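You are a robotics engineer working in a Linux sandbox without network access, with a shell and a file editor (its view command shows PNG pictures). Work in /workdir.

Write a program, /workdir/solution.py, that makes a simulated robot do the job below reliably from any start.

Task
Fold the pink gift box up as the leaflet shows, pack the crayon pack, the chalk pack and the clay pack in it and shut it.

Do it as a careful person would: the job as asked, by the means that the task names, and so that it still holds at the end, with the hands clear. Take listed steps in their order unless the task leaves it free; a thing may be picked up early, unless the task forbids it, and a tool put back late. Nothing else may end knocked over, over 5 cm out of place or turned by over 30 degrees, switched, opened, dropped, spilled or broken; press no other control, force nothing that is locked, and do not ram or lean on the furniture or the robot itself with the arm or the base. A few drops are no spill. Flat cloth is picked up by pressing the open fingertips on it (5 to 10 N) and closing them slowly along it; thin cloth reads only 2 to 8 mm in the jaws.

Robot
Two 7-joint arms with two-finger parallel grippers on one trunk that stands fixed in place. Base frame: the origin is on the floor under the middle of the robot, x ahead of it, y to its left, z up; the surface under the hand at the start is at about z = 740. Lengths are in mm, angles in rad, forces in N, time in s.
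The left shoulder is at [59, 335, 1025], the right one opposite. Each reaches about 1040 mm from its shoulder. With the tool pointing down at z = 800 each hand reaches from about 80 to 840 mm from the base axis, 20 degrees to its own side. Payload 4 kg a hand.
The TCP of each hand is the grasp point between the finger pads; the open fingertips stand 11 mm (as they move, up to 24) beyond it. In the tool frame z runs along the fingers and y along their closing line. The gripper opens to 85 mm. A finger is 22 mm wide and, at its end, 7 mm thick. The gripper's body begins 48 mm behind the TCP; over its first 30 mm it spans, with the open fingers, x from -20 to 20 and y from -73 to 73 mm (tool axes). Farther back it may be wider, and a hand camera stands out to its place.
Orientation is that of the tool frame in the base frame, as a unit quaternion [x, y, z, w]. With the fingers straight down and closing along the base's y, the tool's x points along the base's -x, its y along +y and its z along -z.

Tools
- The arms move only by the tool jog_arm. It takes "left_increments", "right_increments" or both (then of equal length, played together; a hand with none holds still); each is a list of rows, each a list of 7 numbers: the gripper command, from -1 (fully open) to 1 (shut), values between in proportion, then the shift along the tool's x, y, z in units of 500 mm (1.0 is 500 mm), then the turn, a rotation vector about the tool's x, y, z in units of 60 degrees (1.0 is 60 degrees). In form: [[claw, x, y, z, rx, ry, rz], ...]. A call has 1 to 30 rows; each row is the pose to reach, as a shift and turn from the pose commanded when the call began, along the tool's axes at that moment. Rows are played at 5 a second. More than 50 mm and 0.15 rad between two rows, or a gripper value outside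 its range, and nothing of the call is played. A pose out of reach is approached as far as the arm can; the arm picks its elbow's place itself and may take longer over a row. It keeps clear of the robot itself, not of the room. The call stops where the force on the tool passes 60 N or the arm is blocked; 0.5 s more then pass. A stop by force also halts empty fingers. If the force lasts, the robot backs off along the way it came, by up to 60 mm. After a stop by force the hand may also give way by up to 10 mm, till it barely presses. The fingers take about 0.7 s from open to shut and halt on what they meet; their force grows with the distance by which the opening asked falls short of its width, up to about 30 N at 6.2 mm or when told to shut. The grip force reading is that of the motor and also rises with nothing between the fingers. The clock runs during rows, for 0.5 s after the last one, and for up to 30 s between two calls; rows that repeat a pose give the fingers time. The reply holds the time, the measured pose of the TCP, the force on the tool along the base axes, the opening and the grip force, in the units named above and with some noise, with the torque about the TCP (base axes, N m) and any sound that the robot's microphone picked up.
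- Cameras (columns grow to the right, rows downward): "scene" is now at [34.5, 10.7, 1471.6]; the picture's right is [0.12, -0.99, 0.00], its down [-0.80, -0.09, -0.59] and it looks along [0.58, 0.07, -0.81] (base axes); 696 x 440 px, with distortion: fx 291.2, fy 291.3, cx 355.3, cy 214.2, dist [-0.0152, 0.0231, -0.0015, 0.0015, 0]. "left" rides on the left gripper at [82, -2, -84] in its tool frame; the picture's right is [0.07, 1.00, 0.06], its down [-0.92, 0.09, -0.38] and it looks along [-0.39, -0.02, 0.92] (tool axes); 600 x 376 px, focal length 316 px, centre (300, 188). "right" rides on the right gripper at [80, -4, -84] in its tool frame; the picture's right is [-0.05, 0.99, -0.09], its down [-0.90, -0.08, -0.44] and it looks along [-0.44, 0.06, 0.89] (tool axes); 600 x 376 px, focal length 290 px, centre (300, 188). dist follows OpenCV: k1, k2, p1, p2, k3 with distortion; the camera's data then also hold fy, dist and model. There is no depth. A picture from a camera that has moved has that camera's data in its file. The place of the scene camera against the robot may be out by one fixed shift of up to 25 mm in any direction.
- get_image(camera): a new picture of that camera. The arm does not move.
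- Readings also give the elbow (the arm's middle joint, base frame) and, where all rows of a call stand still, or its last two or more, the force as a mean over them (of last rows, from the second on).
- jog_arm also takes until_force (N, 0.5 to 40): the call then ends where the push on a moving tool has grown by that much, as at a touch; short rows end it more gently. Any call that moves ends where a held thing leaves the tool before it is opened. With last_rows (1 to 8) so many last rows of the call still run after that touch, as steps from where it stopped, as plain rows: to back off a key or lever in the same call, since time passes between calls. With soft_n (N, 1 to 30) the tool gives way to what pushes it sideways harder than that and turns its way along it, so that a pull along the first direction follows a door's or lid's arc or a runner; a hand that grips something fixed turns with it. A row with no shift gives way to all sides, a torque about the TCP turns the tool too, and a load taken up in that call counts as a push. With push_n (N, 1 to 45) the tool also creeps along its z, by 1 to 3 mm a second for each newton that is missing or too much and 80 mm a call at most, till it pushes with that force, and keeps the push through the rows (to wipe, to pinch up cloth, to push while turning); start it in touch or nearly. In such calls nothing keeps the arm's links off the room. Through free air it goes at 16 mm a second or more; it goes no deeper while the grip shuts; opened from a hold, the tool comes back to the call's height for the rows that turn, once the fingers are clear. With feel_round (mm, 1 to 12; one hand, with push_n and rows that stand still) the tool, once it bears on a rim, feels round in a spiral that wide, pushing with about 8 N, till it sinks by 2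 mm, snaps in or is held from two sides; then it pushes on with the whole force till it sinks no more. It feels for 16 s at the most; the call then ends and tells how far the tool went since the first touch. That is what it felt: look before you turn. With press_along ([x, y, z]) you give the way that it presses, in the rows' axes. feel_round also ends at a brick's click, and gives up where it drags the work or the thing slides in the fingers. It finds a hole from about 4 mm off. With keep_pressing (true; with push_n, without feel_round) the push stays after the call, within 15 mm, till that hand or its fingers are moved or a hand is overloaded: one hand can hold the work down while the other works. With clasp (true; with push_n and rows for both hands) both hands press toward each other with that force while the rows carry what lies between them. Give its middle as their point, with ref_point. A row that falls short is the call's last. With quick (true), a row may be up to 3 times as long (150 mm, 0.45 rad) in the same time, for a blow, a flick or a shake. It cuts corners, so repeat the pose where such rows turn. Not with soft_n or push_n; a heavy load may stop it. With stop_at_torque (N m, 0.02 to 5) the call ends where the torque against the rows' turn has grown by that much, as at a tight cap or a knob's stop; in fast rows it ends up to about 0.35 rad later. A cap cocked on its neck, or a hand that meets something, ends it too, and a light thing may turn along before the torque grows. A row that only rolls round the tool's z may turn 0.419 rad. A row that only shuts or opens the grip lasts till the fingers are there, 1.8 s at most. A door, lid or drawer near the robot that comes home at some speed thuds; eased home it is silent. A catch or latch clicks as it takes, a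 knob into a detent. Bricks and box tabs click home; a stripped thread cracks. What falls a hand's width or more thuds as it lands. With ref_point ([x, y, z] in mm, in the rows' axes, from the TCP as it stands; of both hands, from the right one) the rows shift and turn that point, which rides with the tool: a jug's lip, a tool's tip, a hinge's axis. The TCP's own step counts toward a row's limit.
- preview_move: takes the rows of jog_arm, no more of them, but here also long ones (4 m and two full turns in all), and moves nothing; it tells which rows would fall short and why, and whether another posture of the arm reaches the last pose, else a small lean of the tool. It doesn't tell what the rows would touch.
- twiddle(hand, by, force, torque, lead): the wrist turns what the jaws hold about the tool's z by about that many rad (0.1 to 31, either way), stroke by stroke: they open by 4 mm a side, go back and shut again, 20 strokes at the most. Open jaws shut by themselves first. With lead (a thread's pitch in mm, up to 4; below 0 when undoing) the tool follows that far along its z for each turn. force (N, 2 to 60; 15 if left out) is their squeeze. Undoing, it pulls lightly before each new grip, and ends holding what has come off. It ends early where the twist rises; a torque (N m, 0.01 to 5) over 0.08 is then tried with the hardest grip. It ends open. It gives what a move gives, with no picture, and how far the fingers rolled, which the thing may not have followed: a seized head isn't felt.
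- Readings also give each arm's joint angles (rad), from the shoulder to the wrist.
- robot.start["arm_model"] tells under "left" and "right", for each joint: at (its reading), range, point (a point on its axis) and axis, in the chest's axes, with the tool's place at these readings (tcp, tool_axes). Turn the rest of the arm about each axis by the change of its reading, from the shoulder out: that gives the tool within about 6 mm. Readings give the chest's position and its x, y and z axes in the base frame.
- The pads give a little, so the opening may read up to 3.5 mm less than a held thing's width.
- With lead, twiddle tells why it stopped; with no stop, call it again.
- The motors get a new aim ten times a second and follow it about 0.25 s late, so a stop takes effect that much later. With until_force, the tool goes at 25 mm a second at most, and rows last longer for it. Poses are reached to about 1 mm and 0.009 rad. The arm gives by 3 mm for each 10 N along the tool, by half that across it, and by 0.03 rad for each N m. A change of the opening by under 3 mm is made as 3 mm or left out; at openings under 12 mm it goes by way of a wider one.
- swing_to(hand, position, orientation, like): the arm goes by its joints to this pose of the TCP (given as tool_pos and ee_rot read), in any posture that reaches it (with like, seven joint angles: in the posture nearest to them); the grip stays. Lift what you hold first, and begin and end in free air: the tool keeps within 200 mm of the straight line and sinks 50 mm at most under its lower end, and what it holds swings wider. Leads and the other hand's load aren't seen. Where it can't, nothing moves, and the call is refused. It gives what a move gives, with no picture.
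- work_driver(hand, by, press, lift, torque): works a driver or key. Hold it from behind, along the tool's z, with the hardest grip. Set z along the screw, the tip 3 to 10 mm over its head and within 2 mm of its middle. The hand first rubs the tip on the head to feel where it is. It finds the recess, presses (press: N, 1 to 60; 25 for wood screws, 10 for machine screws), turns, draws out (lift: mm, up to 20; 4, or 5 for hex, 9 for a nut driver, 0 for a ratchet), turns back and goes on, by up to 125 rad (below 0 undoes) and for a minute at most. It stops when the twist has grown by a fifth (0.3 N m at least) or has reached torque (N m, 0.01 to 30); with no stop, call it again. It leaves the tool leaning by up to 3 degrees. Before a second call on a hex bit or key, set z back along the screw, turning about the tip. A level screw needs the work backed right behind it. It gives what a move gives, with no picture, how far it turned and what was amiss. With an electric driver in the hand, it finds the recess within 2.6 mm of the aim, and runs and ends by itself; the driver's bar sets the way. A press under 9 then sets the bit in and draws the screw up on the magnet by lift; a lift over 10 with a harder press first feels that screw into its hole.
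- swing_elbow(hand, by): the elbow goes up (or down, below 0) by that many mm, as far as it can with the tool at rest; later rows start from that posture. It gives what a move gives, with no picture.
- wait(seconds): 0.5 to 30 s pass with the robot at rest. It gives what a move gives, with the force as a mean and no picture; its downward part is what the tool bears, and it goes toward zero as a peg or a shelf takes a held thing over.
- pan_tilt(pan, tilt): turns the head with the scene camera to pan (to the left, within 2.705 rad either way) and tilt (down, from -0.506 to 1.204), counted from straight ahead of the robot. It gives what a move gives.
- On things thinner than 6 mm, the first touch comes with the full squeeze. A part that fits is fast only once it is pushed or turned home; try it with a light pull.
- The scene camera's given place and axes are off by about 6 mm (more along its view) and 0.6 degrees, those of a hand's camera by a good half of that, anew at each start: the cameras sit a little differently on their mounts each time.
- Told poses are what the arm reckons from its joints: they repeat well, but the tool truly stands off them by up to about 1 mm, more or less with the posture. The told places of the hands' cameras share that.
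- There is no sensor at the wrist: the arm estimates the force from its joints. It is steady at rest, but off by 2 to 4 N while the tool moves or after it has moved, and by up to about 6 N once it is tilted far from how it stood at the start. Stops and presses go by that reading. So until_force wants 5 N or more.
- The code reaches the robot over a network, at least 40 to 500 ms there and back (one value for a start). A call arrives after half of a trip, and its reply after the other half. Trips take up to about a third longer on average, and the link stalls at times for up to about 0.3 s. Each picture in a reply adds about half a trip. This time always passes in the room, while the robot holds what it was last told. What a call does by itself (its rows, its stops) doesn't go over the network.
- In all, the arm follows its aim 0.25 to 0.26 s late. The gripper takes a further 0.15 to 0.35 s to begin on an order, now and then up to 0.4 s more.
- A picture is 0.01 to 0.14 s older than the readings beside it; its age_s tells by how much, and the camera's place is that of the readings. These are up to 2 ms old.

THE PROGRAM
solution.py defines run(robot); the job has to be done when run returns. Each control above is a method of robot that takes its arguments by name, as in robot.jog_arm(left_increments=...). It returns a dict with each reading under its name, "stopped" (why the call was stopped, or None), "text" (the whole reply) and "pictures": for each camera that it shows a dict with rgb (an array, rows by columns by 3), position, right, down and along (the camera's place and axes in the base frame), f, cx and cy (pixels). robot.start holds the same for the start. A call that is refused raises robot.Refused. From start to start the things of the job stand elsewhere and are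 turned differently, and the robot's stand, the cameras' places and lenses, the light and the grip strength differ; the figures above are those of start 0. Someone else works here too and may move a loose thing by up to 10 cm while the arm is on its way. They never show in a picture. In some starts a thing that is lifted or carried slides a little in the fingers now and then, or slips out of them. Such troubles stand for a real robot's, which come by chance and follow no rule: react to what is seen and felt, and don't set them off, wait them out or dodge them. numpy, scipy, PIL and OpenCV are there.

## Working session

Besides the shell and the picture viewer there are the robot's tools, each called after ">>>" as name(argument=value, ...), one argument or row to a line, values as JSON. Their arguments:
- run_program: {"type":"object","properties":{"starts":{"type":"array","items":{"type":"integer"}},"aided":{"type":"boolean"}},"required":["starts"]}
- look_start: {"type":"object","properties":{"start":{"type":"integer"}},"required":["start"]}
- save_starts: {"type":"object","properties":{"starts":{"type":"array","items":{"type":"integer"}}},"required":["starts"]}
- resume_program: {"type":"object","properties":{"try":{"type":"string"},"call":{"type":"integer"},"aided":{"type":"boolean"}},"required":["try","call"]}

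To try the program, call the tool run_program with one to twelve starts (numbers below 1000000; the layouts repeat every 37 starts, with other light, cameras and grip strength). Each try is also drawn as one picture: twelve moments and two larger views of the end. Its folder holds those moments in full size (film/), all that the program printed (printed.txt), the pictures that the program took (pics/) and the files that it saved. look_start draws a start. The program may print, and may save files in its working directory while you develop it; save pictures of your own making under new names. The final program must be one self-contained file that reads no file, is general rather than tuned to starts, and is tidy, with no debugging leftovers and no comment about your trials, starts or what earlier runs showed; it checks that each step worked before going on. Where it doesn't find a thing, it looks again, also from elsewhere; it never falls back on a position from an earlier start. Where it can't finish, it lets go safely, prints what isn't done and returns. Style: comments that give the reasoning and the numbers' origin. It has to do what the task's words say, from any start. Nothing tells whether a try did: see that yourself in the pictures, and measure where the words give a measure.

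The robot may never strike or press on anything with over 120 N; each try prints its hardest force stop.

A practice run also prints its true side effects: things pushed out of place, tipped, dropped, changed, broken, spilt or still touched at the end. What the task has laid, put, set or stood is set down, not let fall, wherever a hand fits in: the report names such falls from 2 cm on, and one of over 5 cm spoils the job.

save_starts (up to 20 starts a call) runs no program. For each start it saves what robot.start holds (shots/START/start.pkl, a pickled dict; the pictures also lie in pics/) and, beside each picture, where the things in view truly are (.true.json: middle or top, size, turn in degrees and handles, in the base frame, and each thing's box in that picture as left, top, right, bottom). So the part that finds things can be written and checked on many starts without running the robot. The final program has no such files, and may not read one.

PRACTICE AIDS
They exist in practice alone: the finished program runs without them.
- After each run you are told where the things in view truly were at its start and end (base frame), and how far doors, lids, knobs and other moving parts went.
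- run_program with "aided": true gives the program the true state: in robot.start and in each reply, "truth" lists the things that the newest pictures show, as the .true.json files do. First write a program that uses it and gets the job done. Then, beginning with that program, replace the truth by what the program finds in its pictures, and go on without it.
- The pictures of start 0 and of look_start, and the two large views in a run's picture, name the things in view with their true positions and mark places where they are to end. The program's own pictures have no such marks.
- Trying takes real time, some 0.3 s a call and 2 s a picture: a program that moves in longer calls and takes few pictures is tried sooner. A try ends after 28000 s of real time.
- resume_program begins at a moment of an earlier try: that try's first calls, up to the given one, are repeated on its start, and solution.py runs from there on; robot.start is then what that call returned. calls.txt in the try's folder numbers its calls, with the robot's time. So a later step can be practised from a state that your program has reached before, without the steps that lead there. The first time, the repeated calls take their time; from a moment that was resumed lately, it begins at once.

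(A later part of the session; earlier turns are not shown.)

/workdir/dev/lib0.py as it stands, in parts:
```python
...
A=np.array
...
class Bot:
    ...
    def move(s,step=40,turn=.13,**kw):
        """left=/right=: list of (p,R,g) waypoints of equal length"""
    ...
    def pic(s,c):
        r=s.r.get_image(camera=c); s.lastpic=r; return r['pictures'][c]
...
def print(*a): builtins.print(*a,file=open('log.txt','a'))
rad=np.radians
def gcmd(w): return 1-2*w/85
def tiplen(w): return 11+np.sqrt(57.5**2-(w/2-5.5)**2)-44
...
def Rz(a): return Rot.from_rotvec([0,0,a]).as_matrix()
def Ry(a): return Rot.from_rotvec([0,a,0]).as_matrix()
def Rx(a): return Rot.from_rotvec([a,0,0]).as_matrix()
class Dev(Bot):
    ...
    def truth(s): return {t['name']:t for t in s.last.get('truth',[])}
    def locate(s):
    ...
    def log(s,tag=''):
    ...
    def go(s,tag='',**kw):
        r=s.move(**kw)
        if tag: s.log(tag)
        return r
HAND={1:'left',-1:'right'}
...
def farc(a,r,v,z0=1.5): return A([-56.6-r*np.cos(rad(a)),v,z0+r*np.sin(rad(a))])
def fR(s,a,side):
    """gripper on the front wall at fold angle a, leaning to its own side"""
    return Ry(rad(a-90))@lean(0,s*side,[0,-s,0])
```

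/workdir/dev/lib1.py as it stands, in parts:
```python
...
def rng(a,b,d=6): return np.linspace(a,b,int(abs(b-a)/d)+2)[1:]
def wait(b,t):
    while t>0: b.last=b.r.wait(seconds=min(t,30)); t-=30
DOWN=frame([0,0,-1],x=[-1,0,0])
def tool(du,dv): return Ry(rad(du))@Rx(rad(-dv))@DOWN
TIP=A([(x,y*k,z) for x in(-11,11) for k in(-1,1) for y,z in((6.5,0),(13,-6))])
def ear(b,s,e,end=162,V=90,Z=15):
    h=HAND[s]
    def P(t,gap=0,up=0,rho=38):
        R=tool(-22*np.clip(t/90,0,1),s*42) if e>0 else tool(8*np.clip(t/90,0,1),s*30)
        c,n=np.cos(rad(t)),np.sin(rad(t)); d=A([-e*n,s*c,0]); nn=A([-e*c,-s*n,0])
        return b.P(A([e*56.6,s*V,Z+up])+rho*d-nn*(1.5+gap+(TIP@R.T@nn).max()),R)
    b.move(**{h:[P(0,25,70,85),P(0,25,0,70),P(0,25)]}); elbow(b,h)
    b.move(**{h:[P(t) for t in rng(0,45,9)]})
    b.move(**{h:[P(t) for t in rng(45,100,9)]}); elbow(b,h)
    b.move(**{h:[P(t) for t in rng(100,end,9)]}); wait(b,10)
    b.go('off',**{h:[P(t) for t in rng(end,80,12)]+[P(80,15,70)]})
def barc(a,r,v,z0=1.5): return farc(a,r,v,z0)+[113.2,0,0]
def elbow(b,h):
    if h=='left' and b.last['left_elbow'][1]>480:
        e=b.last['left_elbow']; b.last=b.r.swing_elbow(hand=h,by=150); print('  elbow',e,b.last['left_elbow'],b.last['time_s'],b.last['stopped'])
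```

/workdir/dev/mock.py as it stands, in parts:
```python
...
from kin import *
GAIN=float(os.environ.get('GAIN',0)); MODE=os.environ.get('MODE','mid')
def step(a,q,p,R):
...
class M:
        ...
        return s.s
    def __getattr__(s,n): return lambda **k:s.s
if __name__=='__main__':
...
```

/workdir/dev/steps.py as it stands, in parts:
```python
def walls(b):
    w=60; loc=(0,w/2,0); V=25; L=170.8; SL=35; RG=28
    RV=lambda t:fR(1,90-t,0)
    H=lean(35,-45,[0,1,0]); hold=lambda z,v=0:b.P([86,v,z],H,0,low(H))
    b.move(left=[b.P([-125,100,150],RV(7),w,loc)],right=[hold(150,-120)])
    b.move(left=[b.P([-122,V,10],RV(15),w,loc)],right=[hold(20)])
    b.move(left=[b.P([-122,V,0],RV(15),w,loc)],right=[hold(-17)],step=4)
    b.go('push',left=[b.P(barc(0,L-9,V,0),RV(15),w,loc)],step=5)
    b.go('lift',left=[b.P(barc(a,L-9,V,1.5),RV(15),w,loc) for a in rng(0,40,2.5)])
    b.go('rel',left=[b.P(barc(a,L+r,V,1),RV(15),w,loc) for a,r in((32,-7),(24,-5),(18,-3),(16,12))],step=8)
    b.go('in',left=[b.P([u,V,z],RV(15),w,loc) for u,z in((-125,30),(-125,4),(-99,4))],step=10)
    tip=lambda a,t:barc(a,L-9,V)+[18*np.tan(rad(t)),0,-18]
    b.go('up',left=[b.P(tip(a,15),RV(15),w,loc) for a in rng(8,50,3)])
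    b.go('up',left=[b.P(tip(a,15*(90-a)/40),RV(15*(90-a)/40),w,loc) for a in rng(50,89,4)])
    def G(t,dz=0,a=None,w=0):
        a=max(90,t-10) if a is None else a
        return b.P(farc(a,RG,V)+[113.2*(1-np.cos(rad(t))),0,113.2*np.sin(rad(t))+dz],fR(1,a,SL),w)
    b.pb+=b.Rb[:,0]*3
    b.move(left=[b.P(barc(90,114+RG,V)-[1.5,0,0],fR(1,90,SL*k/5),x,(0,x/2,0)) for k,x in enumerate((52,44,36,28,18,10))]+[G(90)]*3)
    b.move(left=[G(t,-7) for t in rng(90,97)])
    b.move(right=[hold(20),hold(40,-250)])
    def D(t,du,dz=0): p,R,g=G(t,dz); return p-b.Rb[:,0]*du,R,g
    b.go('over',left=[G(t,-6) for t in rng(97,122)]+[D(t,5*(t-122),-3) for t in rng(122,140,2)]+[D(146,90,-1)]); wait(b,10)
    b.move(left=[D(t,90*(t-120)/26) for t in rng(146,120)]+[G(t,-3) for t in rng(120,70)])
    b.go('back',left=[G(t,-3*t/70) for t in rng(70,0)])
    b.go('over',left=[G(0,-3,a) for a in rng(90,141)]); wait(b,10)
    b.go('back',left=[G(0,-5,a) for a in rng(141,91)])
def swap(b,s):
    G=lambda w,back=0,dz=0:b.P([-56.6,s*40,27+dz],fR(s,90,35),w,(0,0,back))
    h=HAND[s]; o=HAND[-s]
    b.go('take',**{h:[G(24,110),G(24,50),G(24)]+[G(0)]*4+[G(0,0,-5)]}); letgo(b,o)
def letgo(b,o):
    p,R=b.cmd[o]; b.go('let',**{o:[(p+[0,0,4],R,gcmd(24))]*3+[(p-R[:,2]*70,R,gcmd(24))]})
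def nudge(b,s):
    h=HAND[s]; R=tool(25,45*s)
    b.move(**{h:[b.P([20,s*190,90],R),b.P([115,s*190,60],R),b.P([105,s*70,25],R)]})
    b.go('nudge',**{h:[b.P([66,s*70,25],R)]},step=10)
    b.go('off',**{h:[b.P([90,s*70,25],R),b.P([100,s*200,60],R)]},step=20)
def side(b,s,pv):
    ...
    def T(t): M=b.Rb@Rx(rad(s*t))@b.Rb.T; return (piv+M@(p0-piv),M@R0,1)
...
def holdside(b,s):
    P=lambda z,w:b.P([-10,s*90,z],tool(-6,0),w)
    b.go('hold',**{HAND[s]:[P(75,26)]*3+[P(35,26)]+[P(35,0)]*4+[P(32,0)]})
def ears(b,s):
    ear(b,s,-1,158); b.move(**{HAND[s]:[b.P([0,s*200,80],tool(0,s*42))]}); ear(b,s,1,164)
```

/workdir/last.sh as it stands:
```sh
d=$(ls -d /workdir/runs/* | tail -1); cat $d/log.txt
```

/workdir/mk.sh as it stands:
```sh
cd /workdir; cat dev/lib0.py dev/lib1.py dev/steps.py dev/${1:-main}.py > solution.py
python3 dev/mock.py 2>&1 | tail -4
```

```bash
cd /workdir
sed -i "s/os.environ.get('GAIN',0)/os.environ.get('GAIN',0.003)/" dev/mock.py
python3 - <<'E'
s=open('dev/lib1.py').read()
s=s.replace("; elbow(b,h)","")
s=s[:s.index("def elbow")]
s=s.replace("def tool(du,dv): return Ry(rad(du))@Rx(rad(-dv))@DOWN","def tool(du,dv,spin=180): return Ry(rad(du))@Rx(rad(-dv))@Rz(rad(spin-180))@DOWN")
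open('dev/lib1.py','w').write(s)
E
cat >> dev/steps.py <<'E'
def wrapleft(b):
    b.go('wrap',left=[b.P([-50,190,130],tool(0,20,a)) for a in [-90,*rng(-90,180,30)]])
def presswall(b):
    P=lambda z,v=90:b.P([-15,v,z],tool(0,42),0,(0,10,-3))
    b.move(left=[P(85,110)]*3+[P(68)]); b.go('pw',left=[P(52)],step=4)
def pack(b,name,v,push):
    t=b.packs[name]; L,W,H=t['size']; c=A(t['centre']); top=t['foot_top_z'][1]
    az=np.degrees(np.arctan2(c[1]+335,c[0]-59)); spin=(t['yaw']-az+30)%180-30+az
    depth=10 if push is None else 13
    def G(z,w,sp=spin): R=Rz(rad(sp-180))@tool(-6,0); return (A([*c[:2],z])-R[:,2]*tiplen(w),R,gcmd(w))
    P=lambda v,z,w,g=None:(*b.P([5,v,z],tool(-6,0),w)[:2],gcmd(w if g is None else g))
    def mid(a,c): return ((a[0]+c[0])/2,G(0,0,(spin+180)/2)[1],c[2])
    b.move(right=[mid(b.cmd['right'],G(top+80,70)),G(top+80,70)]); b.pic('right')
    b.move(right=[G(top+10,70),G(top-depth,W+14)],step=20)
    p,R,_=G(top-depth,W); g=gcmd(W-4)
    b.go('grip',right=[(p,R,g)]*4+[(p+[0,0,90],R,g)])
    b.go('over',right=[mid(b.cmd['right'],P(v,100,W,W-4)),P(v,100,W,W-4)]); b.pic('right')
    z=3+H-depth+1 if push else 26
    b.go('down',right=[P(v,z+20,W,W-4),P(v,z,W,W-4)],step=12)
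    b.go('rel',right=[P(v,z,W+6)]*4)
    if push:
        s=np.sign(v); v0=v-s*(W/2+18); v1=s*(push-W-13)
        b.move(right=[P(v,35,W+6),P(v0,35,0),P(v0,35,0),P(v0,35,0),P(v0,7,0)],step=15)
        b.go('push',right=[P(v1,7,0)],step=6); b.move(right=[P(v1-s*5,7,0)])
    b.move(right=[P(0,100,W+6 if push is None else 0)]); b.pic('right')
    print({k:((b.Rb.T@(A(t['centre'])-b.pb)).round().tolist(),t['yaw'],t['tilt']) for k,t in b.truth().items() if k.endswith('pack')})
def packs(b):
    p,R=b.cmd['left']; b.move(left=[(p+[0,0,3],R,gcmd(24))]*3+[(p+[0,0,50],R,gcmd(24))]); presswall(b)
    W={k:t['size'][1] for k,t in b.packs.items()}; e=(sum(W.values())+10)/2
    pack(b,'clay pack',20,e); pack(b,'crayon pack',-22,e); pack(b,'chalk pack',(W['crayon pack']-W['clay pack'])/2,None)
def tuckhold(b,s,a=0,w=0,back=0,dz=0,sl=35):
    return b.P(A([57.5,s*30,167.4+dz])+20*A([-np.sin(rad(a)),0,np.cos(rad(a))]),tool(-a,s*sl,90),w,(0,0,back))
def wings(b):
    b.move(right=[b.P([-20,-180,150],tool(0,-30))])
    p,R=b.cmd['left']; b.move(left=[(p+[0,0,30],R,1),b.P([0,190,200],tool(0,35,135),60),b.P([57,150,250],tool(0,35,90),60)])
    def take(s): b.go('take',**{HAND[s]:[tuckhold(b,s,0,60,70),tuckhold(b,s,0,60),tuckhold(b,s,0,30)]+[tuckhold(b,s)]*4+[tuckhold(b,s,dz=-3)]})
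    take(1); ear(b,-1,1,160,81.5,125)
    b.move(right=[b.P([0,-190,200],tool(0,-35,135),60),b.P([57,-150,250],tool(0,-35,90),60)])
    letgo(b,'left'); b.move(left=[b.P([57,150,250],tool(0,35,90))]); take(-1); ear(b,1,1,160,81.5,125)
    b.move(left=[b.P([-15,150,110],tool(0,42))]); presswall(b)
    b.go('tuck',right=[tuckhold(b,-1,a) for a in rng(0,60)])
    b.go('tuck',right=[tuckhold(b,-1,a) for a in rng(60,125)]); wait(b,10)
    b.go('tuck',right=[tuckhold(b,-1,a) for a in rng(125,68)]); letgo(b,'right')
def shut(b):
    def V(l,t,a=34,c=33,w=None,gap=0,g=None):
        d=lambda x:A([-np.sin(rad(x)),0,np.cos(rad(x))])
        k=A([57.5,-25,59.5])+107.9*d(l); r=k-a*d(l)+(1.5+gap)*d(l-90); f=k+c*d(l+t)+1.5*d(l+t-90)
        if g is None: g=np.degrees(np.arctan2(f[2]-r[2],r[0]-f[0]))
        if w is None: w=np.linalg.norm(f-r)
        R=tool(g,0,90); return b.P(r,R,w,(0,w/2*np.sign(R[0,1]),0))
    b.move(right=[b.P([-30,-70,240],tool(-20,-10,90),80),V(0,0,-50,w=85,gap=14,g=0)])
    b.go('in',right=[V(0,0,22,w=85,gap=14,g=0)])
    b.go('lid',right=[V(l,0,22+l/4.5,w=85,g=0) for l in rng(0,26)])
    b.go('lid',right=[V(l,0,22+l/4.5,w=85,g=(l-26)*.45) for l in rng(26,54)])
    b.go('v',right=[V(54,50)]*3)
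    b.go('v',right=[V(54,t) for t in rng(50,112)]); b.pic('right')
    b.go('v',right=[V(l,112) for l in rng(54,70,2)])
    b.go('o',right=[V(71,112,w=75,g=0)])
    b.go('shut',right=[V(l,112,25,w=75,g=0) for l in rng(71,90,3)])
    b.go('shut',right=[V(l,112,25,w=75,g=0) for l in rng(90,95,3)]); wait(b,8)
    b.go('up',right=[V(90,112,25,w=75,g=0,gap=60)]); wait(b,5); b.log('end'); b.pic('right')
E
cat > dev/main.py <<'E'
def run(robot):
    b=Dev(robot); b.locate(); z=b.pb[2]; b.packs={k:t for k,t in b.truth().items() if k.endswith('pack')}
    walls(b); b.locate(); b.pb[2]=z
    ears(b,-1); swap(b,-1); wrapleft(b); ears(b,1); nudge(b,1); side(b,1,120); holdside(b,1); letgo(b,'right'); side(b,-1,105)
    packs(b); wings(b); shut(b)
E
sed -i "s/def __getattr__(s,n): return lambda \*\*k:s.s/def __getattr__(s,n): return lambda **k:dict(s.s,pictures=s.start['pictures'])/" dev/mock.py
sh mk.sh; grep -v '^{' /tmp/log.txt | awk '{printf "%s %s; ",$1,$NF}'
```

```text
mock ok 143 short in calls [(2, 'l'), (3, 'l')] ('max left elbow y', np.float64(440.0), 'call', 47)
push E246,1381; lift E222,1424; rel E228,1417; in E274,1382; up E175,1407; up E146,1349; over E319,1146; back E336,1344; over E312,1170; back E357,1342; off E357,1342; off E357,1342; take E357,1342; let E365,1375; wrap E217,1312; off E242,1293; off E353,1313; nudge E320,1178; off E427,1143; to E440,1243; tilt E440,1243; flat E424,1252; up E281,1375; r2 E276,1356; r3 E157,1340; c12 E170,1343; c0 E171,1343; open E173,1344; press E171,1365; up E173,1376; hold E176,1362; let E176,1362; to E176,1362; tilt E232,1370; flat E178,1363; up E178,1363; r2 E178,1363; r3 E178,1363; c12 E178,1363; c0 E178,1363; open E178,1363; press E178,1363; up E178,1363; pw E352,1315; grip E352,1315; over E352,1315; down E352,1315; rel E352,1315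; push E352,1315; grip E352,1315; over E352,1315; down E352,1315; rel E352,1315; push E352,1315; grip E352,1315; over E352,1315; down E352,1315; rel E352,1315; take E339,1388; off E339,1388; let E352,1398; take E384,1386; off E373,1398; pw E373,1322; tuck E373,1322; tuck E373,1322; tuck E373,1322; let E373,1322; in E373,1322; lid E373,1322; lid E373,1322; v E373,1322; v E373,1322; v E373,1322; o E373,1322; shut E373,1322; shut E373,1322; up E373,1322; end E373,1322; 
```

>>> run_program(
  starts=[30],
  aided=true,
)

```text
start 30: the program crashed; ended at 233 s after 68 calls; force stops 1, the hardest at 68 N; side effects: gift box front is still touched; gift box left inner is still touched; picture: runs/042_start30/film.png
truly, at the start (base frame, mm): pink gift box middle [450.0, 192.0, 745.0], turned -92.0 degrees; crayon pack middle [746.0, -181.0, 758.0], turned 84.0 degrees; pink gift box inside top [454.0, 192.0, 746.0], turned -92.0 degrees; chalk pack middle [667.0, -203.0, 761.0], turned -95.0 degrees; clay pack middle [593.0, -215.0, 759.0], turned -42.0 degrees; orange paint bottle middle [447.0, -338.0, 806.0], turned -78.0 degrees; gift board middle [678.0, -205.0, 746.0], turned 104.0 degrees; pink gift box front wall middle [365.0, 195.0, 745.0], turned to 0.0 degrees (shut 90.0, open 0.0); pink gift box right inner wall middle [443.0, 5.0, 745.0], turned to 0.0 degrees (shut 90.0, open 0.0); pink gift box right outer wall middle [446.0, 69.0, 745.0], turned to -0.0 degrees (shut 90.0, open 0.0); pink gift box back wall middle [536.0, 189.0, 745.0], turned to -0.0 degrees (shut 90.0, open 0.0); pink gift box right front ear middle [362.0, 80.0, 745.0], turned to -0.0 degrees (shut 90.0, open 0.0); pink gift box right wall top middle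 [444.0, 37.0, 745.0], turned to 0.0 degrees (shut 90.0, open 0.0); pink gift box left outer wall middle [455.0, 314.0, 745.0], turned to -0.0 degrees (shut 90.0, open 0.0); pink gift box left front ear middle [371.0, 310.0, 745.0], turned to -0.0 degrees (shut 90.0, open 0.0); pink gift box right back ear middle [530.0, 74.0, 745.0], turned to 0.0 degrees (shut 90.0, open 0.0)
truly, at the end (base frame, mm): pink gift box middle [456.0, 195.0, 745.0], turned -92.0 degrees; crayon pack middle [746.0, -181.0, 758.0], turned 84.0 degrees; pink gift box inside top [460.0, 195.0, 746.0], turned -92.0 degrees; chalk pack middle [667.0, -203.0, 761.0], turned -95.0 degrees; clay pack middle [593.0, -215.0, 759.0], turned -42.0 degrees; pink gift box left inner wall middle [459.0, 294.0, 802.0], turned to 79.0 degrees (shut 90.0, open 0.0); pink gift box right front ear middle [421.0, 108.0, 773.0], turned to 93.6 degrees (shut 90.0, open 0.0); pink gift box front wall middle [399.0, 197.0, 773.0], turned to 89.4 degrees (shut 90.0, open 0.0); pink gift box left wall top middle [460.0, 323.0, 795.0], turned to 39.3 degrees (shut 90.0, open 0.0); pink gift box left front ear middle [427.0, 286.0, 773.0], turned to 89.5 degrees (shut 90.0, open 0.0); pink gift box left outer wall middle [459.0, 306.0, 768.0], turned to 53.6 degrees (shut 90.0, open 0.0); pink gift box left back ear middle [494.0, 282.0, 776.0], turned to 94.3 degrees (shut 90.0, open 0.0); pink gift box left lid wing middle [533.0, 296.0, 857.0], turned to 0.1 degrees (shut 90.0, open 0.0); pink gift box right outer wall middle [452.0, 73.0, 745.0], turned to 0.7 degrees (shut 90.0, open 0.0); pink gift box right back ear middle [489.0, 106.0, 776.0], turned to 92.8 degrees (shut 90.0, open 0.0); pink gift box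 lid middle [529.0, 193.0, 856.0], turned to -0.6 degrees (shut 90.0, open 0.0)
truly, parts that move: pink gift box front wall turns from 90 (shut) to 0 (open) degrees: 0 at the start, -6.3 to 140.9 on the way, 89.4 at the end; pink gift box right inner wall turns from 90 (shut) to 0 (open) degrees: 0 at the start, 0 to 0.3 on the way, 0.3 at the end; pink gift box right outer wall turns from 90 (shut) to 0 (open) degrees: -0 at the start, -1.6 to 7.5 on the way, 0.7 at the end; pink gift box back wall turns from 90 (shut) to 0 (open) degrees: -0 at the start, -0 to 138.7 on the way, 82 at the end; pink gift box right front ear turns from 90 (shut) to 0 (open) degrees: -0 at the start, -9.4 to 157 on the way, 93.6 at the end; pink gift box right wall top turns from 90 (shut) to 0 (open) degrees: 0 at the start, 0 to 0.8 on the way, 0.8 at the end; pink gift box left outer wall turns from 90 (shut) to 0 (open) degrees: -0 at the start, -3.3 to 90.6 on the way, 53.6 at the end; pink gift box left front ear turns from 90 (shut) to 0 (open) degrees: -0 at the start, -9.4 to 160.3 on the way, 89.5 at the end
Traceback (most recent call last):
  File "solution.py", line 270, in run
    ears(b,-1); swap(b,-1); wrapleft(b); ears(b,1); nudge(b,1); side(b,1,120); holdside(b,1); letgo(b,'right'); side(b,-1,105)
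                                                                               ~~~~~~~~^^^^^
  File "solution.py", line 203, in holdside
    b.go('hold',**{HAND[s]:[P(75,26)]*3+[P(35,26)]+[P(35,0)]*4+[P(32,0)]})
    ~~~~^^^^^^^^^^^^^^^^^^^^^^^^^^^^^^^^^^^^^^^^^^^^^^^^^^^^^^^^^^^^^^^^^^
  File "solution.py", line 108, in go
    r=s.move(**kw)
  File "solution.py", line 59, in move
    s.log('ABORT'); raise SystemError(st)
                    ^^^^^^^^^^^^^^^^^^^^^
SystemError: stopped in row 5 (left hand): the force on the tool passed its limit at 68 N (the readings are from after the stop); the commanded pose is now the measured one
```

```bash
cd /workdir && sh last.sh | tail -n +13 | cut -c1-190
```

```text
take 130s box[0, 0, 2] y-2 t0  |l -56,23,28 F-0,1,9 w3.3 |r -56,-40,27 F-1,-2,9 w3.3 E369,1344
let 132s box[0, 0, 2] y-2 t0  |l -55,64,82 F1,-0,-0 w24.0 |r -56,-39,27 F-3,-1,8 w3.3 E372,1377
wrap 142s box[0, 1, 2] y-2 t0  |l -50,190,130 F1,1,-1 w0.0 |r -56,-39,26 F-2,-0,6 w3.3 E205,1287
off 164s box[1, 1, 2] y-2 t0 lfe=95 |l -24,124,85 F0,0,-1 w0.0 |r -55,-39,26 F-3,-1,7 w2.7 E209,1246
off 188s box[1, 1, 2] y-2 t0 lbe=92 |l 23,122,85 F0,1,-1 w0.0 |r -55,-39,26 F-3,-2,6 w2.7 E329,1295
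nudge 193s box[-1, 1, 2] y-1 t0 B=92 lid=-1 |l 67,71,25 F3,0,-2 w0.0 |r -56,-39,26 F-3,-3,7 w3.3 E342,1189
off 196s box[0, 1, 2] y-2 t0 B=81 |l 100,200,60 F1,-0,-2 w0.0 |r -56,-39,26 F-3,-3,7 w2.7 E442,1148
to 198s box[0, 1, 2] y-2 t0  |l 2,235,7 F2,-1,-0 w0.0 |r -56,-39,25 F-3,-3,7 w2.7 E471,1258
tilt 200s box[0, -2, 16] y-2 t8 RO=8 |l 2,235,7 F2,-1,-1 w0.0 |r -56,-44,34 F0,-2,3 w2.7 E470,1259
flat 203s box[-1, 0, 2] y-2 t0 LI=4 LT=5 RO=1 LO=10 |l 2,209,8 F1,2,-2 w0.0 |r -56,-40,26 F-4,-5,8 w2.7 E455,1267
up 208s box[0, 0, 2] y-2 t0 LT=7 LO=84 |l 1,103,97 F0,0,-2 w0.0 |r -56,-39,26 F-3,-5,8 w3.3 E313,1385
r2 213s box[0, 0, 2] y-2 t0 LT=70 LI=21 LO=91 lbe=95 |l 1,78,53 F1,2,3 w42.3 |r -56,-39,25 F-2,-3,9 w3.3 E307,1365
r3 216s box[0, 0, 2] y-2 t0 LI=73 LT=72 lbe=93 |l 0,75,7 F-0,1,2 w42.3 |r -56,-39,25 F-2,-4,9 w3.3 E182,1349
c12 220s box[0, 0, 2] y-2 t0 LI=108 lfe=90 LT=69 lbe=90 |l 0,90,6 F-0,-0,-1 w11.7 |r -56,-39,25 F-1,-1,8 w2.7 E194,1351
c0 222s box[0, 0, 2] y-2 t0 LI=111 B=82 |l 0,91,6 F1,2,-1 w9.3 |r -56,-39,25 F-2,-2,7 w2.7 E193,1351
open 225s box[0, 0, 2] y-2 t0 LI=105 LT=66 |l -0,90,7 F0,-1,0 w24.3 |r -56,-39,25 F-1,-2,7 w2.7 E194,1351
press 230s box[1, 1, 2] y-2 t0 LI=76 LT=42 LO=50 |l 0,89,63 F-7,-2,33 w0.0 |r -56,-38,25 F-2,-1,6 w2.7 E191,1377
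up 231s box[1, 1, 2] y-2 t0 LI=67 LT=41 |l -0,90,74 F-0,1,1 w0.0 |r -55,-38,25 F-3,-1,7 w2.7 E190,1382
  STOP stopped in row 5 (left hand): the force on the tool passed its limit at 68 N (the readings are from after the stop); the commanded pose is now the measured one
ABORT 233s box[2, 1, 2] y-2 t0 LI=79 LO=55 lbe=96 |l -8,82,63 F-4,-2,9 w0.0 |r -55,-38,25 F-3,-6,6 w2.7 E196,1382 stops so far: 1, the hardest at 68 N stopped in row 5 (left hand): the force
```

```bash
cd /workdir
python3 - <<'E'
s=open('dev/steps.py').read()
a=s.index("    b.go('over',left=[G(t,-6)"); c=s.index("def swap")
s=s[:a]+'''    b.go('over',left=[D(t,2*(t-97),-5) for t in rng(97,135,4)]); wait(b,3)
    b.move(left=[D(t,2*(t-97),-3) for t in rng(135,97)]+[G(t,-3) for t in rng(97,70)])
    b.go('back',left=[G(t,-3*t/70) for t in rng(70,0)])
    letgo(b,'left')
def pressflap(b):
    P=lambda z:b.P([0,194,z],tool(0,30,-90),78,(-11,0,0))
    b.move(left=[b.P([-56,130,110],tool(0,30,-90),78),P(90),P(12)]); b.go('pf',left=[P(-9)],step=4)
def over(b):
    def B(a,dz=0,r=48,v=-70):
        k=np.clip((a-110)/30,0,1); R=tool(25-15*k,-45+30*k); n=A([np.sin(rad(a)),0,-np.cos(rad(a))])
        return b.P(A([56.6+r*np.cos(rad(a)),v,1.5+r*np.sin(rad(a))+dz])+1.5*n,R,0,(11,0,0))
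    b.move(right=[B(40,30,v=-230),B(40,0,v=-170),B(40)])
    b.go('B',right=[B(a) for a in rng(40,100)])
    b.go('B',right=[B(a) for a in rng(100,145)])
    for a,dz in((152,-4),(155,-8),(157,-12)): b.go('B',right=[B(a,dz)])
    wait(b,10); b.log('w')
    b.go('off',right=[B(a) for a in rng(152,60,8)]+[B(60,10,v=-190)])
    def F(a,dz=0,r=45):
        p=farc(a,r,-25)+1.5*A([-np.sin(rad(a)),0,-np.cos(rad(a))]) if a>90 else farc(a,57.6,-25)+[-1.5,0,r-57.6]
        return b.P(p+[0,0,dz],tool(0,0),0,(-11,0,0))
    b.move(right=[b.P([0,-190,100],tool(0,-20)),b.P([-125,-60,100],tool(0,0)),b.P([-130,-25,14],tool(0,0))])
    b.go('F',right=[F(a) for a in rng(25,100)])
    b.go('F',right=[F(a) for a in rng(100,145)])
    for a,dz in((152,-4),(155,-8),(157,-11)): b.go('F',right=[F(a,dz)])
    wait(b,10); b.log('w')
    b.go('off',right=[F(a) for a in rng(152,70,8)]+[F(70,50),b.P([-60,-190,100],tool(0,-20))])
def take(b,s,v):
    G=lambda w,back=0,dz=0:b.P([-56.6,s*v,27+dz],fR(s,90,35),w,(0,0,back))
    b.go('take',**{HAND[s]:[G(30,110),G(30,50),G(30)]+[G(0)]*4+[G(0,0,-5)]})
'''+s[c:]
open('dev/steps.py','w').write(s)
s=open('dev/main.py').read()
s=s.replace("    ears(b,-1);","    pressflap(b); over(b); p,R=b.cmd['left']; b.move(left=[(p+[0,0,100],R,None)]); b.locate(); b.pb[2]=z; take(b,1,30)\n    ears(b,-1);")
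open('dev/main.py','w').write(s)
s=open('dev/lib0.py').read()
s=s.replace("raise SystemError(st)","raise SystemExit")
open('dev/lib0.py','w').write(s)
E
sh mk.sh
```

```text
mock ok 160 short in calls [(2, 'l'), (3, 'l')] ('max left elbow y', np.float64(438.0), 'call', 64)
```

>>> run_program(
  starts=[30],
  aided=true,
)

```text
start 30: the program ran to its end; ended at 529 s after 184 calls; force stops 0; side effects: none; picture: runs/043_start30/film.png
truly, at the start (base frame, mm): pink gift box middle [450.0, 192.0, 745.0], turned -92.0 degrees; crayon pack middle [746.0, -181.0, 758.0], turned 84.0 degrees; pink gift box inside top [454.0, 192.0, 746.0], turned -92.0 degrees; chalk pack middle [667.0, -203.0, 761.0], turned -95.0 degrees; clay pack middle [593.0, -215.0, 759.0], turned -42.0 degrees; orange paint bottle middle [447.0, -338.0, 806.0], turned -78.0 degrees; gift board middle [678.0, -205.0, 746.0], turned 104.0 degrees; pink gift box front wall middle [365.0, 195.0, 745.0], turned to 0.0 degrees (shut 90.0, open 0.0); pink gift box right inner wall middle [443.0, 5.0, 745.0], turned to 0.0 degrees (shut 90.0, open 0.0); pink gift box right outer wall middle [446.0, 69.0, 745.0], turned to -0.0 degrees (shut 90.0, open 0.0); pink gift box back wall middle [536.0, 189.0, 745.0], turned to -0.0 degrees (shut 90.0, open 0.0); pink gift box right front ear middle [362.0, 80.0, 745.0], turned to -0.0 degrees (shut 90.0, open 0.0); pink gift box right wall top middle [444.0, 37.0, 745.0], turned to 0.0 degrees (shut 90.0, open 0.0); pink gift box left outer wall middle [455.0, 314.0, 745.0], turned to -0.0 degrees (shut 90.0, open 0.0); pink gift box left front ear middle [371.0, 310.0, 745.0], turned to -0.0 degrees (shut 90.0, open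 0.0); pink gift box right back ear middle [530.0, 74.0, 745.0], turned to 0.0 degrees (shut 90.0, open 0.0)
truly, at the end (base frame, mm): pink gift box middle [436.0, 161.0, 749.0], turned -108.0 degrees; crayon pack middle [433.0, 169.0, 759.0], turned 157.0 degrees; pink gift box inside top [440.0, 159.0, 751.0], turned -108.0 degrees; chalk pack middle [451.0, 213.0, 769.0], turned -24.0 degrees; clay pack middle [465.0, 257.0, 756.0], turned -31.0 degrees; pink gift box left front ear middle [411.0, 290.0, 771.0], turned to 6.9 degrees (shut 90.0, open 0.0); pink gift box left wall top middle [483.0, 308.0, 745.0], turned to 1.1 degrees (shut 90.0, open 0.0); pink gift box left outer wall middle [473.0, 277.0, 745.0], turned to 2.8 degrees (shut 90.0, open 0.0); pink gift box left inner wall middle [492.0, 338.0, 746.0], turned to 1.0 degrees (shut 90.0, open 0.0); pink gift box front wall middle [373.0, 182.0, 776.0], turned to 70.9 degrees (shut 90.0, open 0.0); pink gift box left back ear middle [546.0, 247.0, 760.0], turned to 1.3 degrees (shut 90.0, open 0.0); pink gift box right front ear middle [323.0, 93.0, 773.0], turned to -66.2 degrees (shut 90.0, open 0.0); pink gift box left lid wing middle [611.0, 216.0, 809.0], turned to 0.0 degrees (shut 90.0, open 0.0); pink gift box back wall middle [513.0, 137.0, 766.0], turned to 35.0 degrees (shut 90.0, open 0.0); pink gift box right outer wall middle [399.0, 44.0, 755.0], turned to 0.1 degrees (shut 90.0, open 0.0); pink gift box lid middle [579.0, 118.0, 813.0], turned to -0.5 degrees (shut 90.0, open 0.0)
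truly, parts that move: pink gift box front wall turns from 90 (shut) to 0 (open) degrees: 0 at the start, -6.2 to 99.4 on the way, 70.9 at the end; pink gift box right inner wall turns from 90 (shut) to 0 (open) degrees: 0 at the start, -0.1 to 2.7 on the way, 0.7 at the end; pink gift box right outer wall turns from 90 (shut) to 0 (open) degrees: -0 at the start, -5.4 to 5.4 on the way, 0.1 at the end; pink gift box back wall turns from 90 (shut) to 0 (open) degrees: -0 at the start, -0 to 100 on the way, 35 at the end; pink gift box right front ear turns from 90 (shut) to 0 (open) degrees: -0 at the start, -140 to -0 on the way, -66.2 at the end; pink gift box right wall top turns from 90 (shut) to 0 (open) degrees: 0 at the start, -0.1 to 2.1 on the way, 0.4 at the end; pink gift box left outer wall turns from 90 (shut) to 0 (open) degrees: -0 at the start, -3.2 to 4.4 on the way, 2.8 at the end; pink gift box left front ear turns from 90 (shut) to 0 (open) degrees: -0 at the start, -0.1 to 19.4 on the way, 6.9 at the end
```

```bash
cd /workdir && sh last.sh | tail -n +7 | sed 's/ E[0-9]*,[0-9]*//' | cut -c1-170
```

```text
over 38s box[68, 1, 57] y-3 t100 F=24 LO=-0 B=100 RO=-0 |l 82,24,117 F5,1,29 w3.3 |r 85,-241,49 F-3,-1,3 w0.0
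back 48s box[-2, 0, 13] y-2 t11 F=78 B=49 |l -57,25,30 F-0,0,2 w3.3 |r 85,-241,49 F-4,-2,3 w0.0
let 51s box[-19, 24, 38] y-21 t40 F=38 |l -56,64,87 F0,0,0 w24.0 |r 85,-241,49 F-3,-1,2 w0.0
pf 56s box[2, 2, 40] y-24 t42 LI=-2 LT=-3 B=47 |l 0,185,12 F-13,-5,30 w82.5 |r 185,-217,49 F0,-2,2 w0.0
B 64s box[0, 2, 40] y-25 t42 LO=-2 |l 1,186,11 F-9,-3,28 w83.7 |r 60,-69,45 F0,-2,3 w0.0
B 66s box[0, 2, 40] y-25 t42  |l 2,186,11 F-8,-3,27 w84.0 |r 30,-70,29 F-2,-2,2 w0.0
B 67s box[0, 2, 40] y-25 t41  |l 2,186,11 F-8,-2,26 w84.0 |r 27,-70,21 F0,-2,4 w0.0
B 68s box[-1, 3, 39] y-25 t41 RO=3 LO=-0 |l 1,186,11 F-8,-2,26 w84.3 |r 27,-69,19 F1,-4,11 w0.0
B 69s box[-1, 3, 39] y-25 t41  |l 2,186,11 F-9,-2,25 w84.3 |r 29,-68,17 F1,-5,17 w0.0
w 80s box[-2, 2, 39] y-25 t41 LT=-5 |l 3,187,11 F-6,-3,25 w84.9 |r 28,-67,17 F1,-5,17 w0.0
off 84s box[-3, 3, 40] y-26 t42 RO=1 |l 3,187,12 F-5,-2,25 w84.3 |r 91,-190,48 F1,-2,1 w0.0
F 92s box[18, 5, 63] y-18 t44 LI=5 LT=1 F=64 rfe=-58 |l 4,188,11 F-2,0,25 w84.3 |r -60,-25,47 F-5,-1,2 w0.0
F 95s box[24, 4, 62] y-16 t44 F=94 |l 4,187,12 F-2,-2,26 w84.3 |r -33,-25,31 F-9,-3,7 w0.0
F 96s box[27, 3, 58] y-16 t44 LT=-1 F=97 |l 5,187,11 F-1,-2,25 w84.0 |r -30,-26,23 F-7,-1,8 w0.0
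F 97s box[28, 1, 55] y-16 t44 LI=4 |l 5,187,11 F-1,-2,25 w84.0 |r -29,-26,16 F-8,-5,10 w0.0
F 98s box[28, 1, 53] y-16 t44 LT=-3 F=99 |l 5,187,11 F-0,-2,24 w84.0 |r -28,-25,13 F-5,-3,7 w0.0
w 109s box[30, 0, 53] y-16 t44  |l 5,187,11 F0,-2,24 w84.0 |r -28,-26,12 F-5,-3,7 w0.0
off 113s box[12, 1, 41] y-23 t43 LI=0 LO=-3 rfe=-44 |l 5,188,11 F-2,1,23 w84.0 |r -59,-190,100 F-1,-2,3 w0.0
  STOP stopped in row 3 (left hand): the held thing left the tool; the commanded pose is now the measured one
take 121s box[-2, -42, 8] y-22 t7 LO=0 F=83 LT=-1 |l -58,30,21 F-0,0,0 w3.3 |r -69,-188,100 F-0,-2,2 w0.0
off 143s box[-1, -40, 14] y-22 t6 lfe=2 LO=3 rfe=-87 F=86 LT=1 |l -58,30,21 F1,1,-2 w3.3 |r -25,-122,85 F-1,-3,2 w0.0
off 167s box[-2, -39, 7] y-22 t6 LO=1 F=84 rfe=-84 |l -58,31,21 F0,1,-0 w2.7 |r 23,-121,85 F-0,0,2 w0.0
take 173s box[-1, -38, 7] y-22 t5 B=29 |l -58,31,20 F2,2,-2 w2.7 |r -58,-39,25 F-1,-5,9 w2.7
let 175s box[-1, -38, 6] y-22 t4 F=86 lfe=6 |l -57,72,80 F0,-1,-2 w24.0 |r -58,-40,23 F-1,-1,4 w3.3
wrap 186s box[-1, -39, 5] y-22 t4 B=34 |l -51,191,129 F0,-0,-0 w0.0 |r -58,-40,22 F-1,-2,2 w3.3
off 208s box[-2, -39, 5] y-22 t4 B=37 |l -25,124,84 F-0,-1,-1 w0.0 |r -58,-40,23 F-2,0,4 w3.3
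off 233s box[-2, -39, 5] y-22 t3  |l 22,122,85 F2,0,-2 w0.0 |r -58,-40,22 F0,-0,4 w3.3
  SHORT left 145.9 0.005 [-0.408, 1.372, -0.464, 0.49, -0.037, 2.047, -2.819]
nudge 240s box[-2, -39, 5] y-22 t3  |l 67,70,25 F1,1,-3 w0.0 |r -58,-40,22 F-0,-2,4 w3.3
  SHORT left 57.7 0.006 [-0.298, 1.494, -0.579, 0.326, 0.021, 2.051, -2.909]
off 242s box[-2, -39, 5] y-22 t3 B=30 |l 95,144,46 F-0,-2,0 w0.0 |r -58,-40,23 F-1,-1,2 w3.3
to 245s box[-1, -39, 5] y-22 t3  |l 2,235,7 F-0,-0,-1 w0.0 |r -58,-40,23 F-0,-1,4 w3.3
tilt 247s box[-2, -42, 20] y-22 t9 F=89 RO=5 B=32 RT=2 rbe=2 |l 3,235,7 F-0,-1,-2 w0.0 |r -58,-45,35 F2,-1,1 w3.3
flat 250s box[-1, -39, 5] y-22 t3 F=86 RO=1 |l 2,209,8 F1,1,-2 w0.0 |r -58,-39,23 F2,-2,5 w2.7
up 254s box[-2, -39, 5] y-22 t3  |l 1,103,97 F0,-1,-2 w0.0 |r -58,-40,23 F-0,-0,4 w3.3
r2 260s box[-1, -40, 5] y-22 t3 B=34 |l 2,77,52 F-0,0,-1 w42.3 |r -58,-40,23 F1,-0,4 w3.3
r3 263s box[-2, -39, 5] y-22 t3  |l 0,75,7 F-0,1,1 w42.3 |r -58,-40,23 F-1,-3,2 w3.3
c12 266s box[-2, -39, 5] y-22 t3  |l 0,89,7 F-1,1,1 w12.0 |r -58,-40,23 F-0,-1,2 w3.3
c0 268s box[-2, -39, 5] y-22 t3  |l 0,90,7 F-1,0,0 w0.0 |r -58,-40,23 F-2,-2,3 w2.7
open 271s box[-1, -39, 5] y-22 t3  |l 0,89,7 F0,-2,1 w23.7 |r -58,-39,23 F1,1,1 w2.7
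press 276s box[-2, -39, 5] y-22 t3  |l -0,90,48 F-1,-1,2 w0.0 |r -58,-40,23 F-0,-0,3 w3.3
up 278s box[-2, -39, 5] y-22 t3  |l 1,90,75 F-0,-2,0 w0.0 |r -58,-40,23 F-1,-0,4 w3.3
hold 281s box[-1, -40, 5] y-22 t3  |l -10,90,32 F0,1,-1 w0.0 |r -58,-40,23 F2,-2,3 w3.3
let 283s box[9, -39, 9] y-21 t8 F=58 |l -10,90,32 F0,1,-1 w0.0 |r -57,-80,79 F1,0,1 w24.0
  SHORT right 44.9 0.087 [0.229, 0.716, -0.543, 2.531, -0.035, -0.66, 2.201]
to 287s box[12, -41, 9] y-20 t8  |l -10,90,32 F0,1,-1 w0.0 |r -2,-231,52 F-0,0,4 w0.0
tilt 288s box[12, -41, 9] y-20 t8  |l -10,95,35 F-1,-0,-1 w0.0 |r -2,-231,52 F0,-1,4 w0.0
flat 292s box[17, -38, 6] y-21 t2 RI=3 RO=-5 rfe=-77 F=72 |l -10,90,33 F-0,-1,-0 w0.0 |r 2,-209,9 F1,-1,6 w0.0
up 297s box[18, -38, 9] y-21 t8 F=58 RO=-0 RT=0 RI=1 |l -10,90,32 F-0,-1,-1 w0.0 |r 2,-103,97 F0,-3,2 w0.0
r2 302s box[18, -38, 9] y-21 t8  |l -10,90,33 F0,-1,-1 w0.0 |r 1,-77,52 F0,-2,5 w42.0
r3 305s box[19, -37, 5] y-21 t3 F=74 rfe=-75 |l -10,90,33 F0,-1,-1 w0.0 |r 1,-74,8 F-3,1,5 w42.0
c12 308s box[18, -46, 4] y-20 t3 F=75 rfe=-86 |l -10,90,33 F0,-1,-1 w0.0 |r 0,-89,8 F-0,3,4 w12.9
c0 310s box[18, -51, 4] y-20 t3 rfe=-92 B=35 |l -10,90,33 F0,-1,-1 w0.0 |r 0,-90,7 F-3,1,4 w0.0
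open 314s box[18, -61, 4] y-19 t3 rfe=-100 |l -10,90,33 F0,-1,-1 w0.0 |r 0,-90,8 F-2,2,4 w24.3
press 319s box[18, -62, 9] y-19 t8 F=58 rfe=-84 |l -10,90,33 F0,-1,-1 w0.0 |r 0,-90,49 F-0,-0,4 w0.0
up 320s box[18, -62, 9] y-19 t8  |l -10,90,33 F0,-1,-1 w0.0 |r 0,-90,75 F-1,-0,1 w0.0
pw 326s box[18, -62, 9] y-19 t8  |l -15,80,56 F0,0,-2 w0.0 |r 0,-90,75 F-1,0,1 w0.0
grip 336s box[18, -62, 9] y-19 t8  |l -15,80,56 F-0,-0,-2 w0.0 |r 298,-338,102 F-2,-0,-1 w38.1
over 339s box[18, -62, 9] y-19 t8  |l -15,80,56 F-0,-0,-2 w0.0 |r 6,20,99 F-2,-1,0 w38.1
down 342s box[18, -62, 9] y-19 t4 LO=4 F=67 |l -15,80,56 F-0,-0,-2 w0.0 |r 5,21,11 F-2,-1,6 w38.1
rel 344s box[19, -64, 9] y-19 t4 LO=2 F=64 |l -15,81,57 F-1,1,-2 w0.0 |r 6,20,9 F-1,-3,3 w44.1
push 348s box[17, -50, 9] y-21 t4 rfe=-63 |l -15,81,56 F-0,0,-2 w0.0 |r 5,19,6 F-2,-1,3 w0.0
{'crayon pack': ([426.0, -249.0, 15.0], 84.0, 0), 'chalk pack': ([361.0, -299.0, 18.0], -95.0, 0), 'clay pack': ([13.0, 50.0, 18.0], -35.0, 5)}
grip 361s box[18, -50, 8] y-21 t6 LO=0 F=61 |l -15,80,56 F0,-0,-2 w0.0 |r 427,-250,100 F-1,-2,0 w49.2
over 364s box[10, -42, 8] y-18 t5  |l -15,81,56 F0,-0,-2 w0.0 |r 5,-22,100 F-1,-1,2 w49.2
down 367s box[10, -42, 5] y-18 t2 F=74 LO=2 rfe=-61 |l -15,80,56 F0,-0,-2 w0.0 |r 6,-22,10 F-2,0,6 w49.2
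rel 369s box[11, -43, 5] y-18 t2 F=71 |l -15,81,56 F0,-0,-2 w0.0 |r 6,-22,8 F-2,1,5 w55.5
push 373s box[11, -53, 8] y-17 t4 F=66 LO=4 rfe=-74 |l -15,80,56 F0,0,-2 w0.0 |r 5,-8,7 F-2,3,2 w0.0
{'crayon pack': ([6.0, -44.0, 17.0], 157.0, 5), 'chalk pack': ([361.0, -299.0, 18.0], -95.0, 0), 'clay pack': ([2.0, 50.0, 18.0], -32.0, 5)}
grip 385s box[10, -50, 7] y-17 t5 LO=0 |l -15,80,56 F0,-0,-2 w0.0 |r 362,-299,110 F0,-1,1 w44.1
over 388s box[10, -50, 7] y-17 t5 rfe=-68 |l -15,81,56 F0,-0,-2 w0.0 |r 6,6,100 F-2,-1,3 w44.1
down 391s box[11, -49, 7] y-18 t3 LO=3 F=70 |l -15,80,57 F0,-0,-2 w0.0 |r 5,7,35 F-2,-4,14 w44.1
rel 393s box[11, -49, 6] y-18 t3  |l -15,81,56 F-0,-0,-2 w0.0 |r 5,6,26 F0,-0,1 w50.4
{'crayon pack': ([5.0, -42.0, 16.0], 157.0, 3), 'chalk pack': ([5.0, 5.0, 26.0], -24.0, 23), 'clay pack': ([1.0, 51.0, 13.0], -31.0, 1)}
take 404s box[11, -49, 6] y-18 t3  |l 57,29,184 F-0,-1,-1 w0.0 |r -19,-180,150 F-0,-0,3 w0.0
off 427s box[11, -49, 6] y-18 t3  |l 58,29,185 F-1,-0,-1 w0.0 |r 24,-112,195 F-1,-0,2 w0.0
let 432s box[11, -49, 6] y-18 t3  |l 58,70,242 F-0,-1,-1 w24.0 |r 57,-150,250 F-1,-2,3 w60.0
take 437s box[11, -49, 6] y-18 t3  |l 57,150,250 F2,-1,-0 w0.0 |r 58,-30,185 F-0,-1,2 w0.0
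off 462s box[11, -49, 6] y-18 t3  |l 23,113,196 F2,1,-2 w0.0 |r 58,-30,185 F-1,-2,2 w0.0
pw 466s box[11, -49, 6] y-18 t3  |l -15,81,56 F-0,1,-1 w0.0 |r 58,-30,185 F-0,-1,3 w0.0
tuck 473s box[11, -49, 6] y-18 t3  |l -14,81,56 F0,1,-2 w0.0 |r 41,-29,178 F-0,-2,5 w0.0
  SHORT right 6.2 0.154 [1.644, 1.47, 0.469, 1.714, 1.813, 1.496, -1.442]
tuck 476s box[11, -49, 6] y-18 t3  |l -15,81,56 F0,1,-2 w0.0 |r 40,-30,159 F1,-1,8 w0.0
  SHORT right 32.3 0.839 [1.644, 1.468, 0.469, 1.716, 1.813, 1.494, -1.442]
tuck 488s box[11, -49, 6] y-18 t3  |l -15,81,56 F0,1,-2 w0.0 |r 40,-30,159 F1,-1,8 w0.0
  SHORT right 63.3 0.002 [1.656, 1.466, 0.463, 1.728, 1.805, 1.503, -1.445]
let 490s box[11, -49, 6] y-18 t3  |l -14,81,56 F0,0,-2 w0.0 |r 34,-34,159 F3,2,6 w24.0
in 495s box[11, -49, 6] y-18 t3  |l -15,81,56 F1,0,-2 w0.0 |r 31,-25,146 F-3,0,2 w84.9
lid 497s box[11, -49, 6] y-18 t3  |l -15,81,56 F1,0,-2 w0.0 |r -19,-25,132 F0,0,4 w84.9
lid 499s box[11, -49, 6] y-18 t3  |l -15,81,56 F1,0,-2 w0.0 |r -42,-25,114 F-3,-1,3 w84.9
v 501s box[11, -49, 6] y-18 t3  |l -15,81,56 F1,0,-2 w0.0 |r -32,-25,111 F-2,0,3 w62.1
v 504s box[11, -49, 6] y-18 t3  |l -15,81,56 F1,-0,-2 w0.0 |r -20,-24,99 F-2,0,2 w39.9
v 507s box[11, -49, 6] y-18 t3  |l -15,81,56 F1,-0,-2 w0.0 |r -27,-25,75 F-2,0,3 w39.9
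o 509s box[11, -49, 6] y-18 t3  |l -15,81,56 F1,-0,-2 w0.0 |r -50,-25,85 F-2,-0,1 w74.7
shut 511s box[11, -49, 6] y-18 t3  |l -15,81,56 F1,-0,-2 w0.0 |r -62,-25,61 F-1,0,4 w74.7
shut 512s box[11, -49, 6] y-18 t3  |l -15,81,56 F1,-0,-2 w0.0 |r -63,-25,54 F-1,-1,2 w74.7
up 522s box[11, -49, 6] y-18 t3  |l -15,81,56 F1,-0,-2 w0.0 |r -63,-25,122 F-1,0,2 w74.7
end 528s box[11, -49, 6] y-18 t3  |l -15,81,56 F1,-0,-2 w0.0 |r -63,-24,121 F-1,-1,2 w74.7
```

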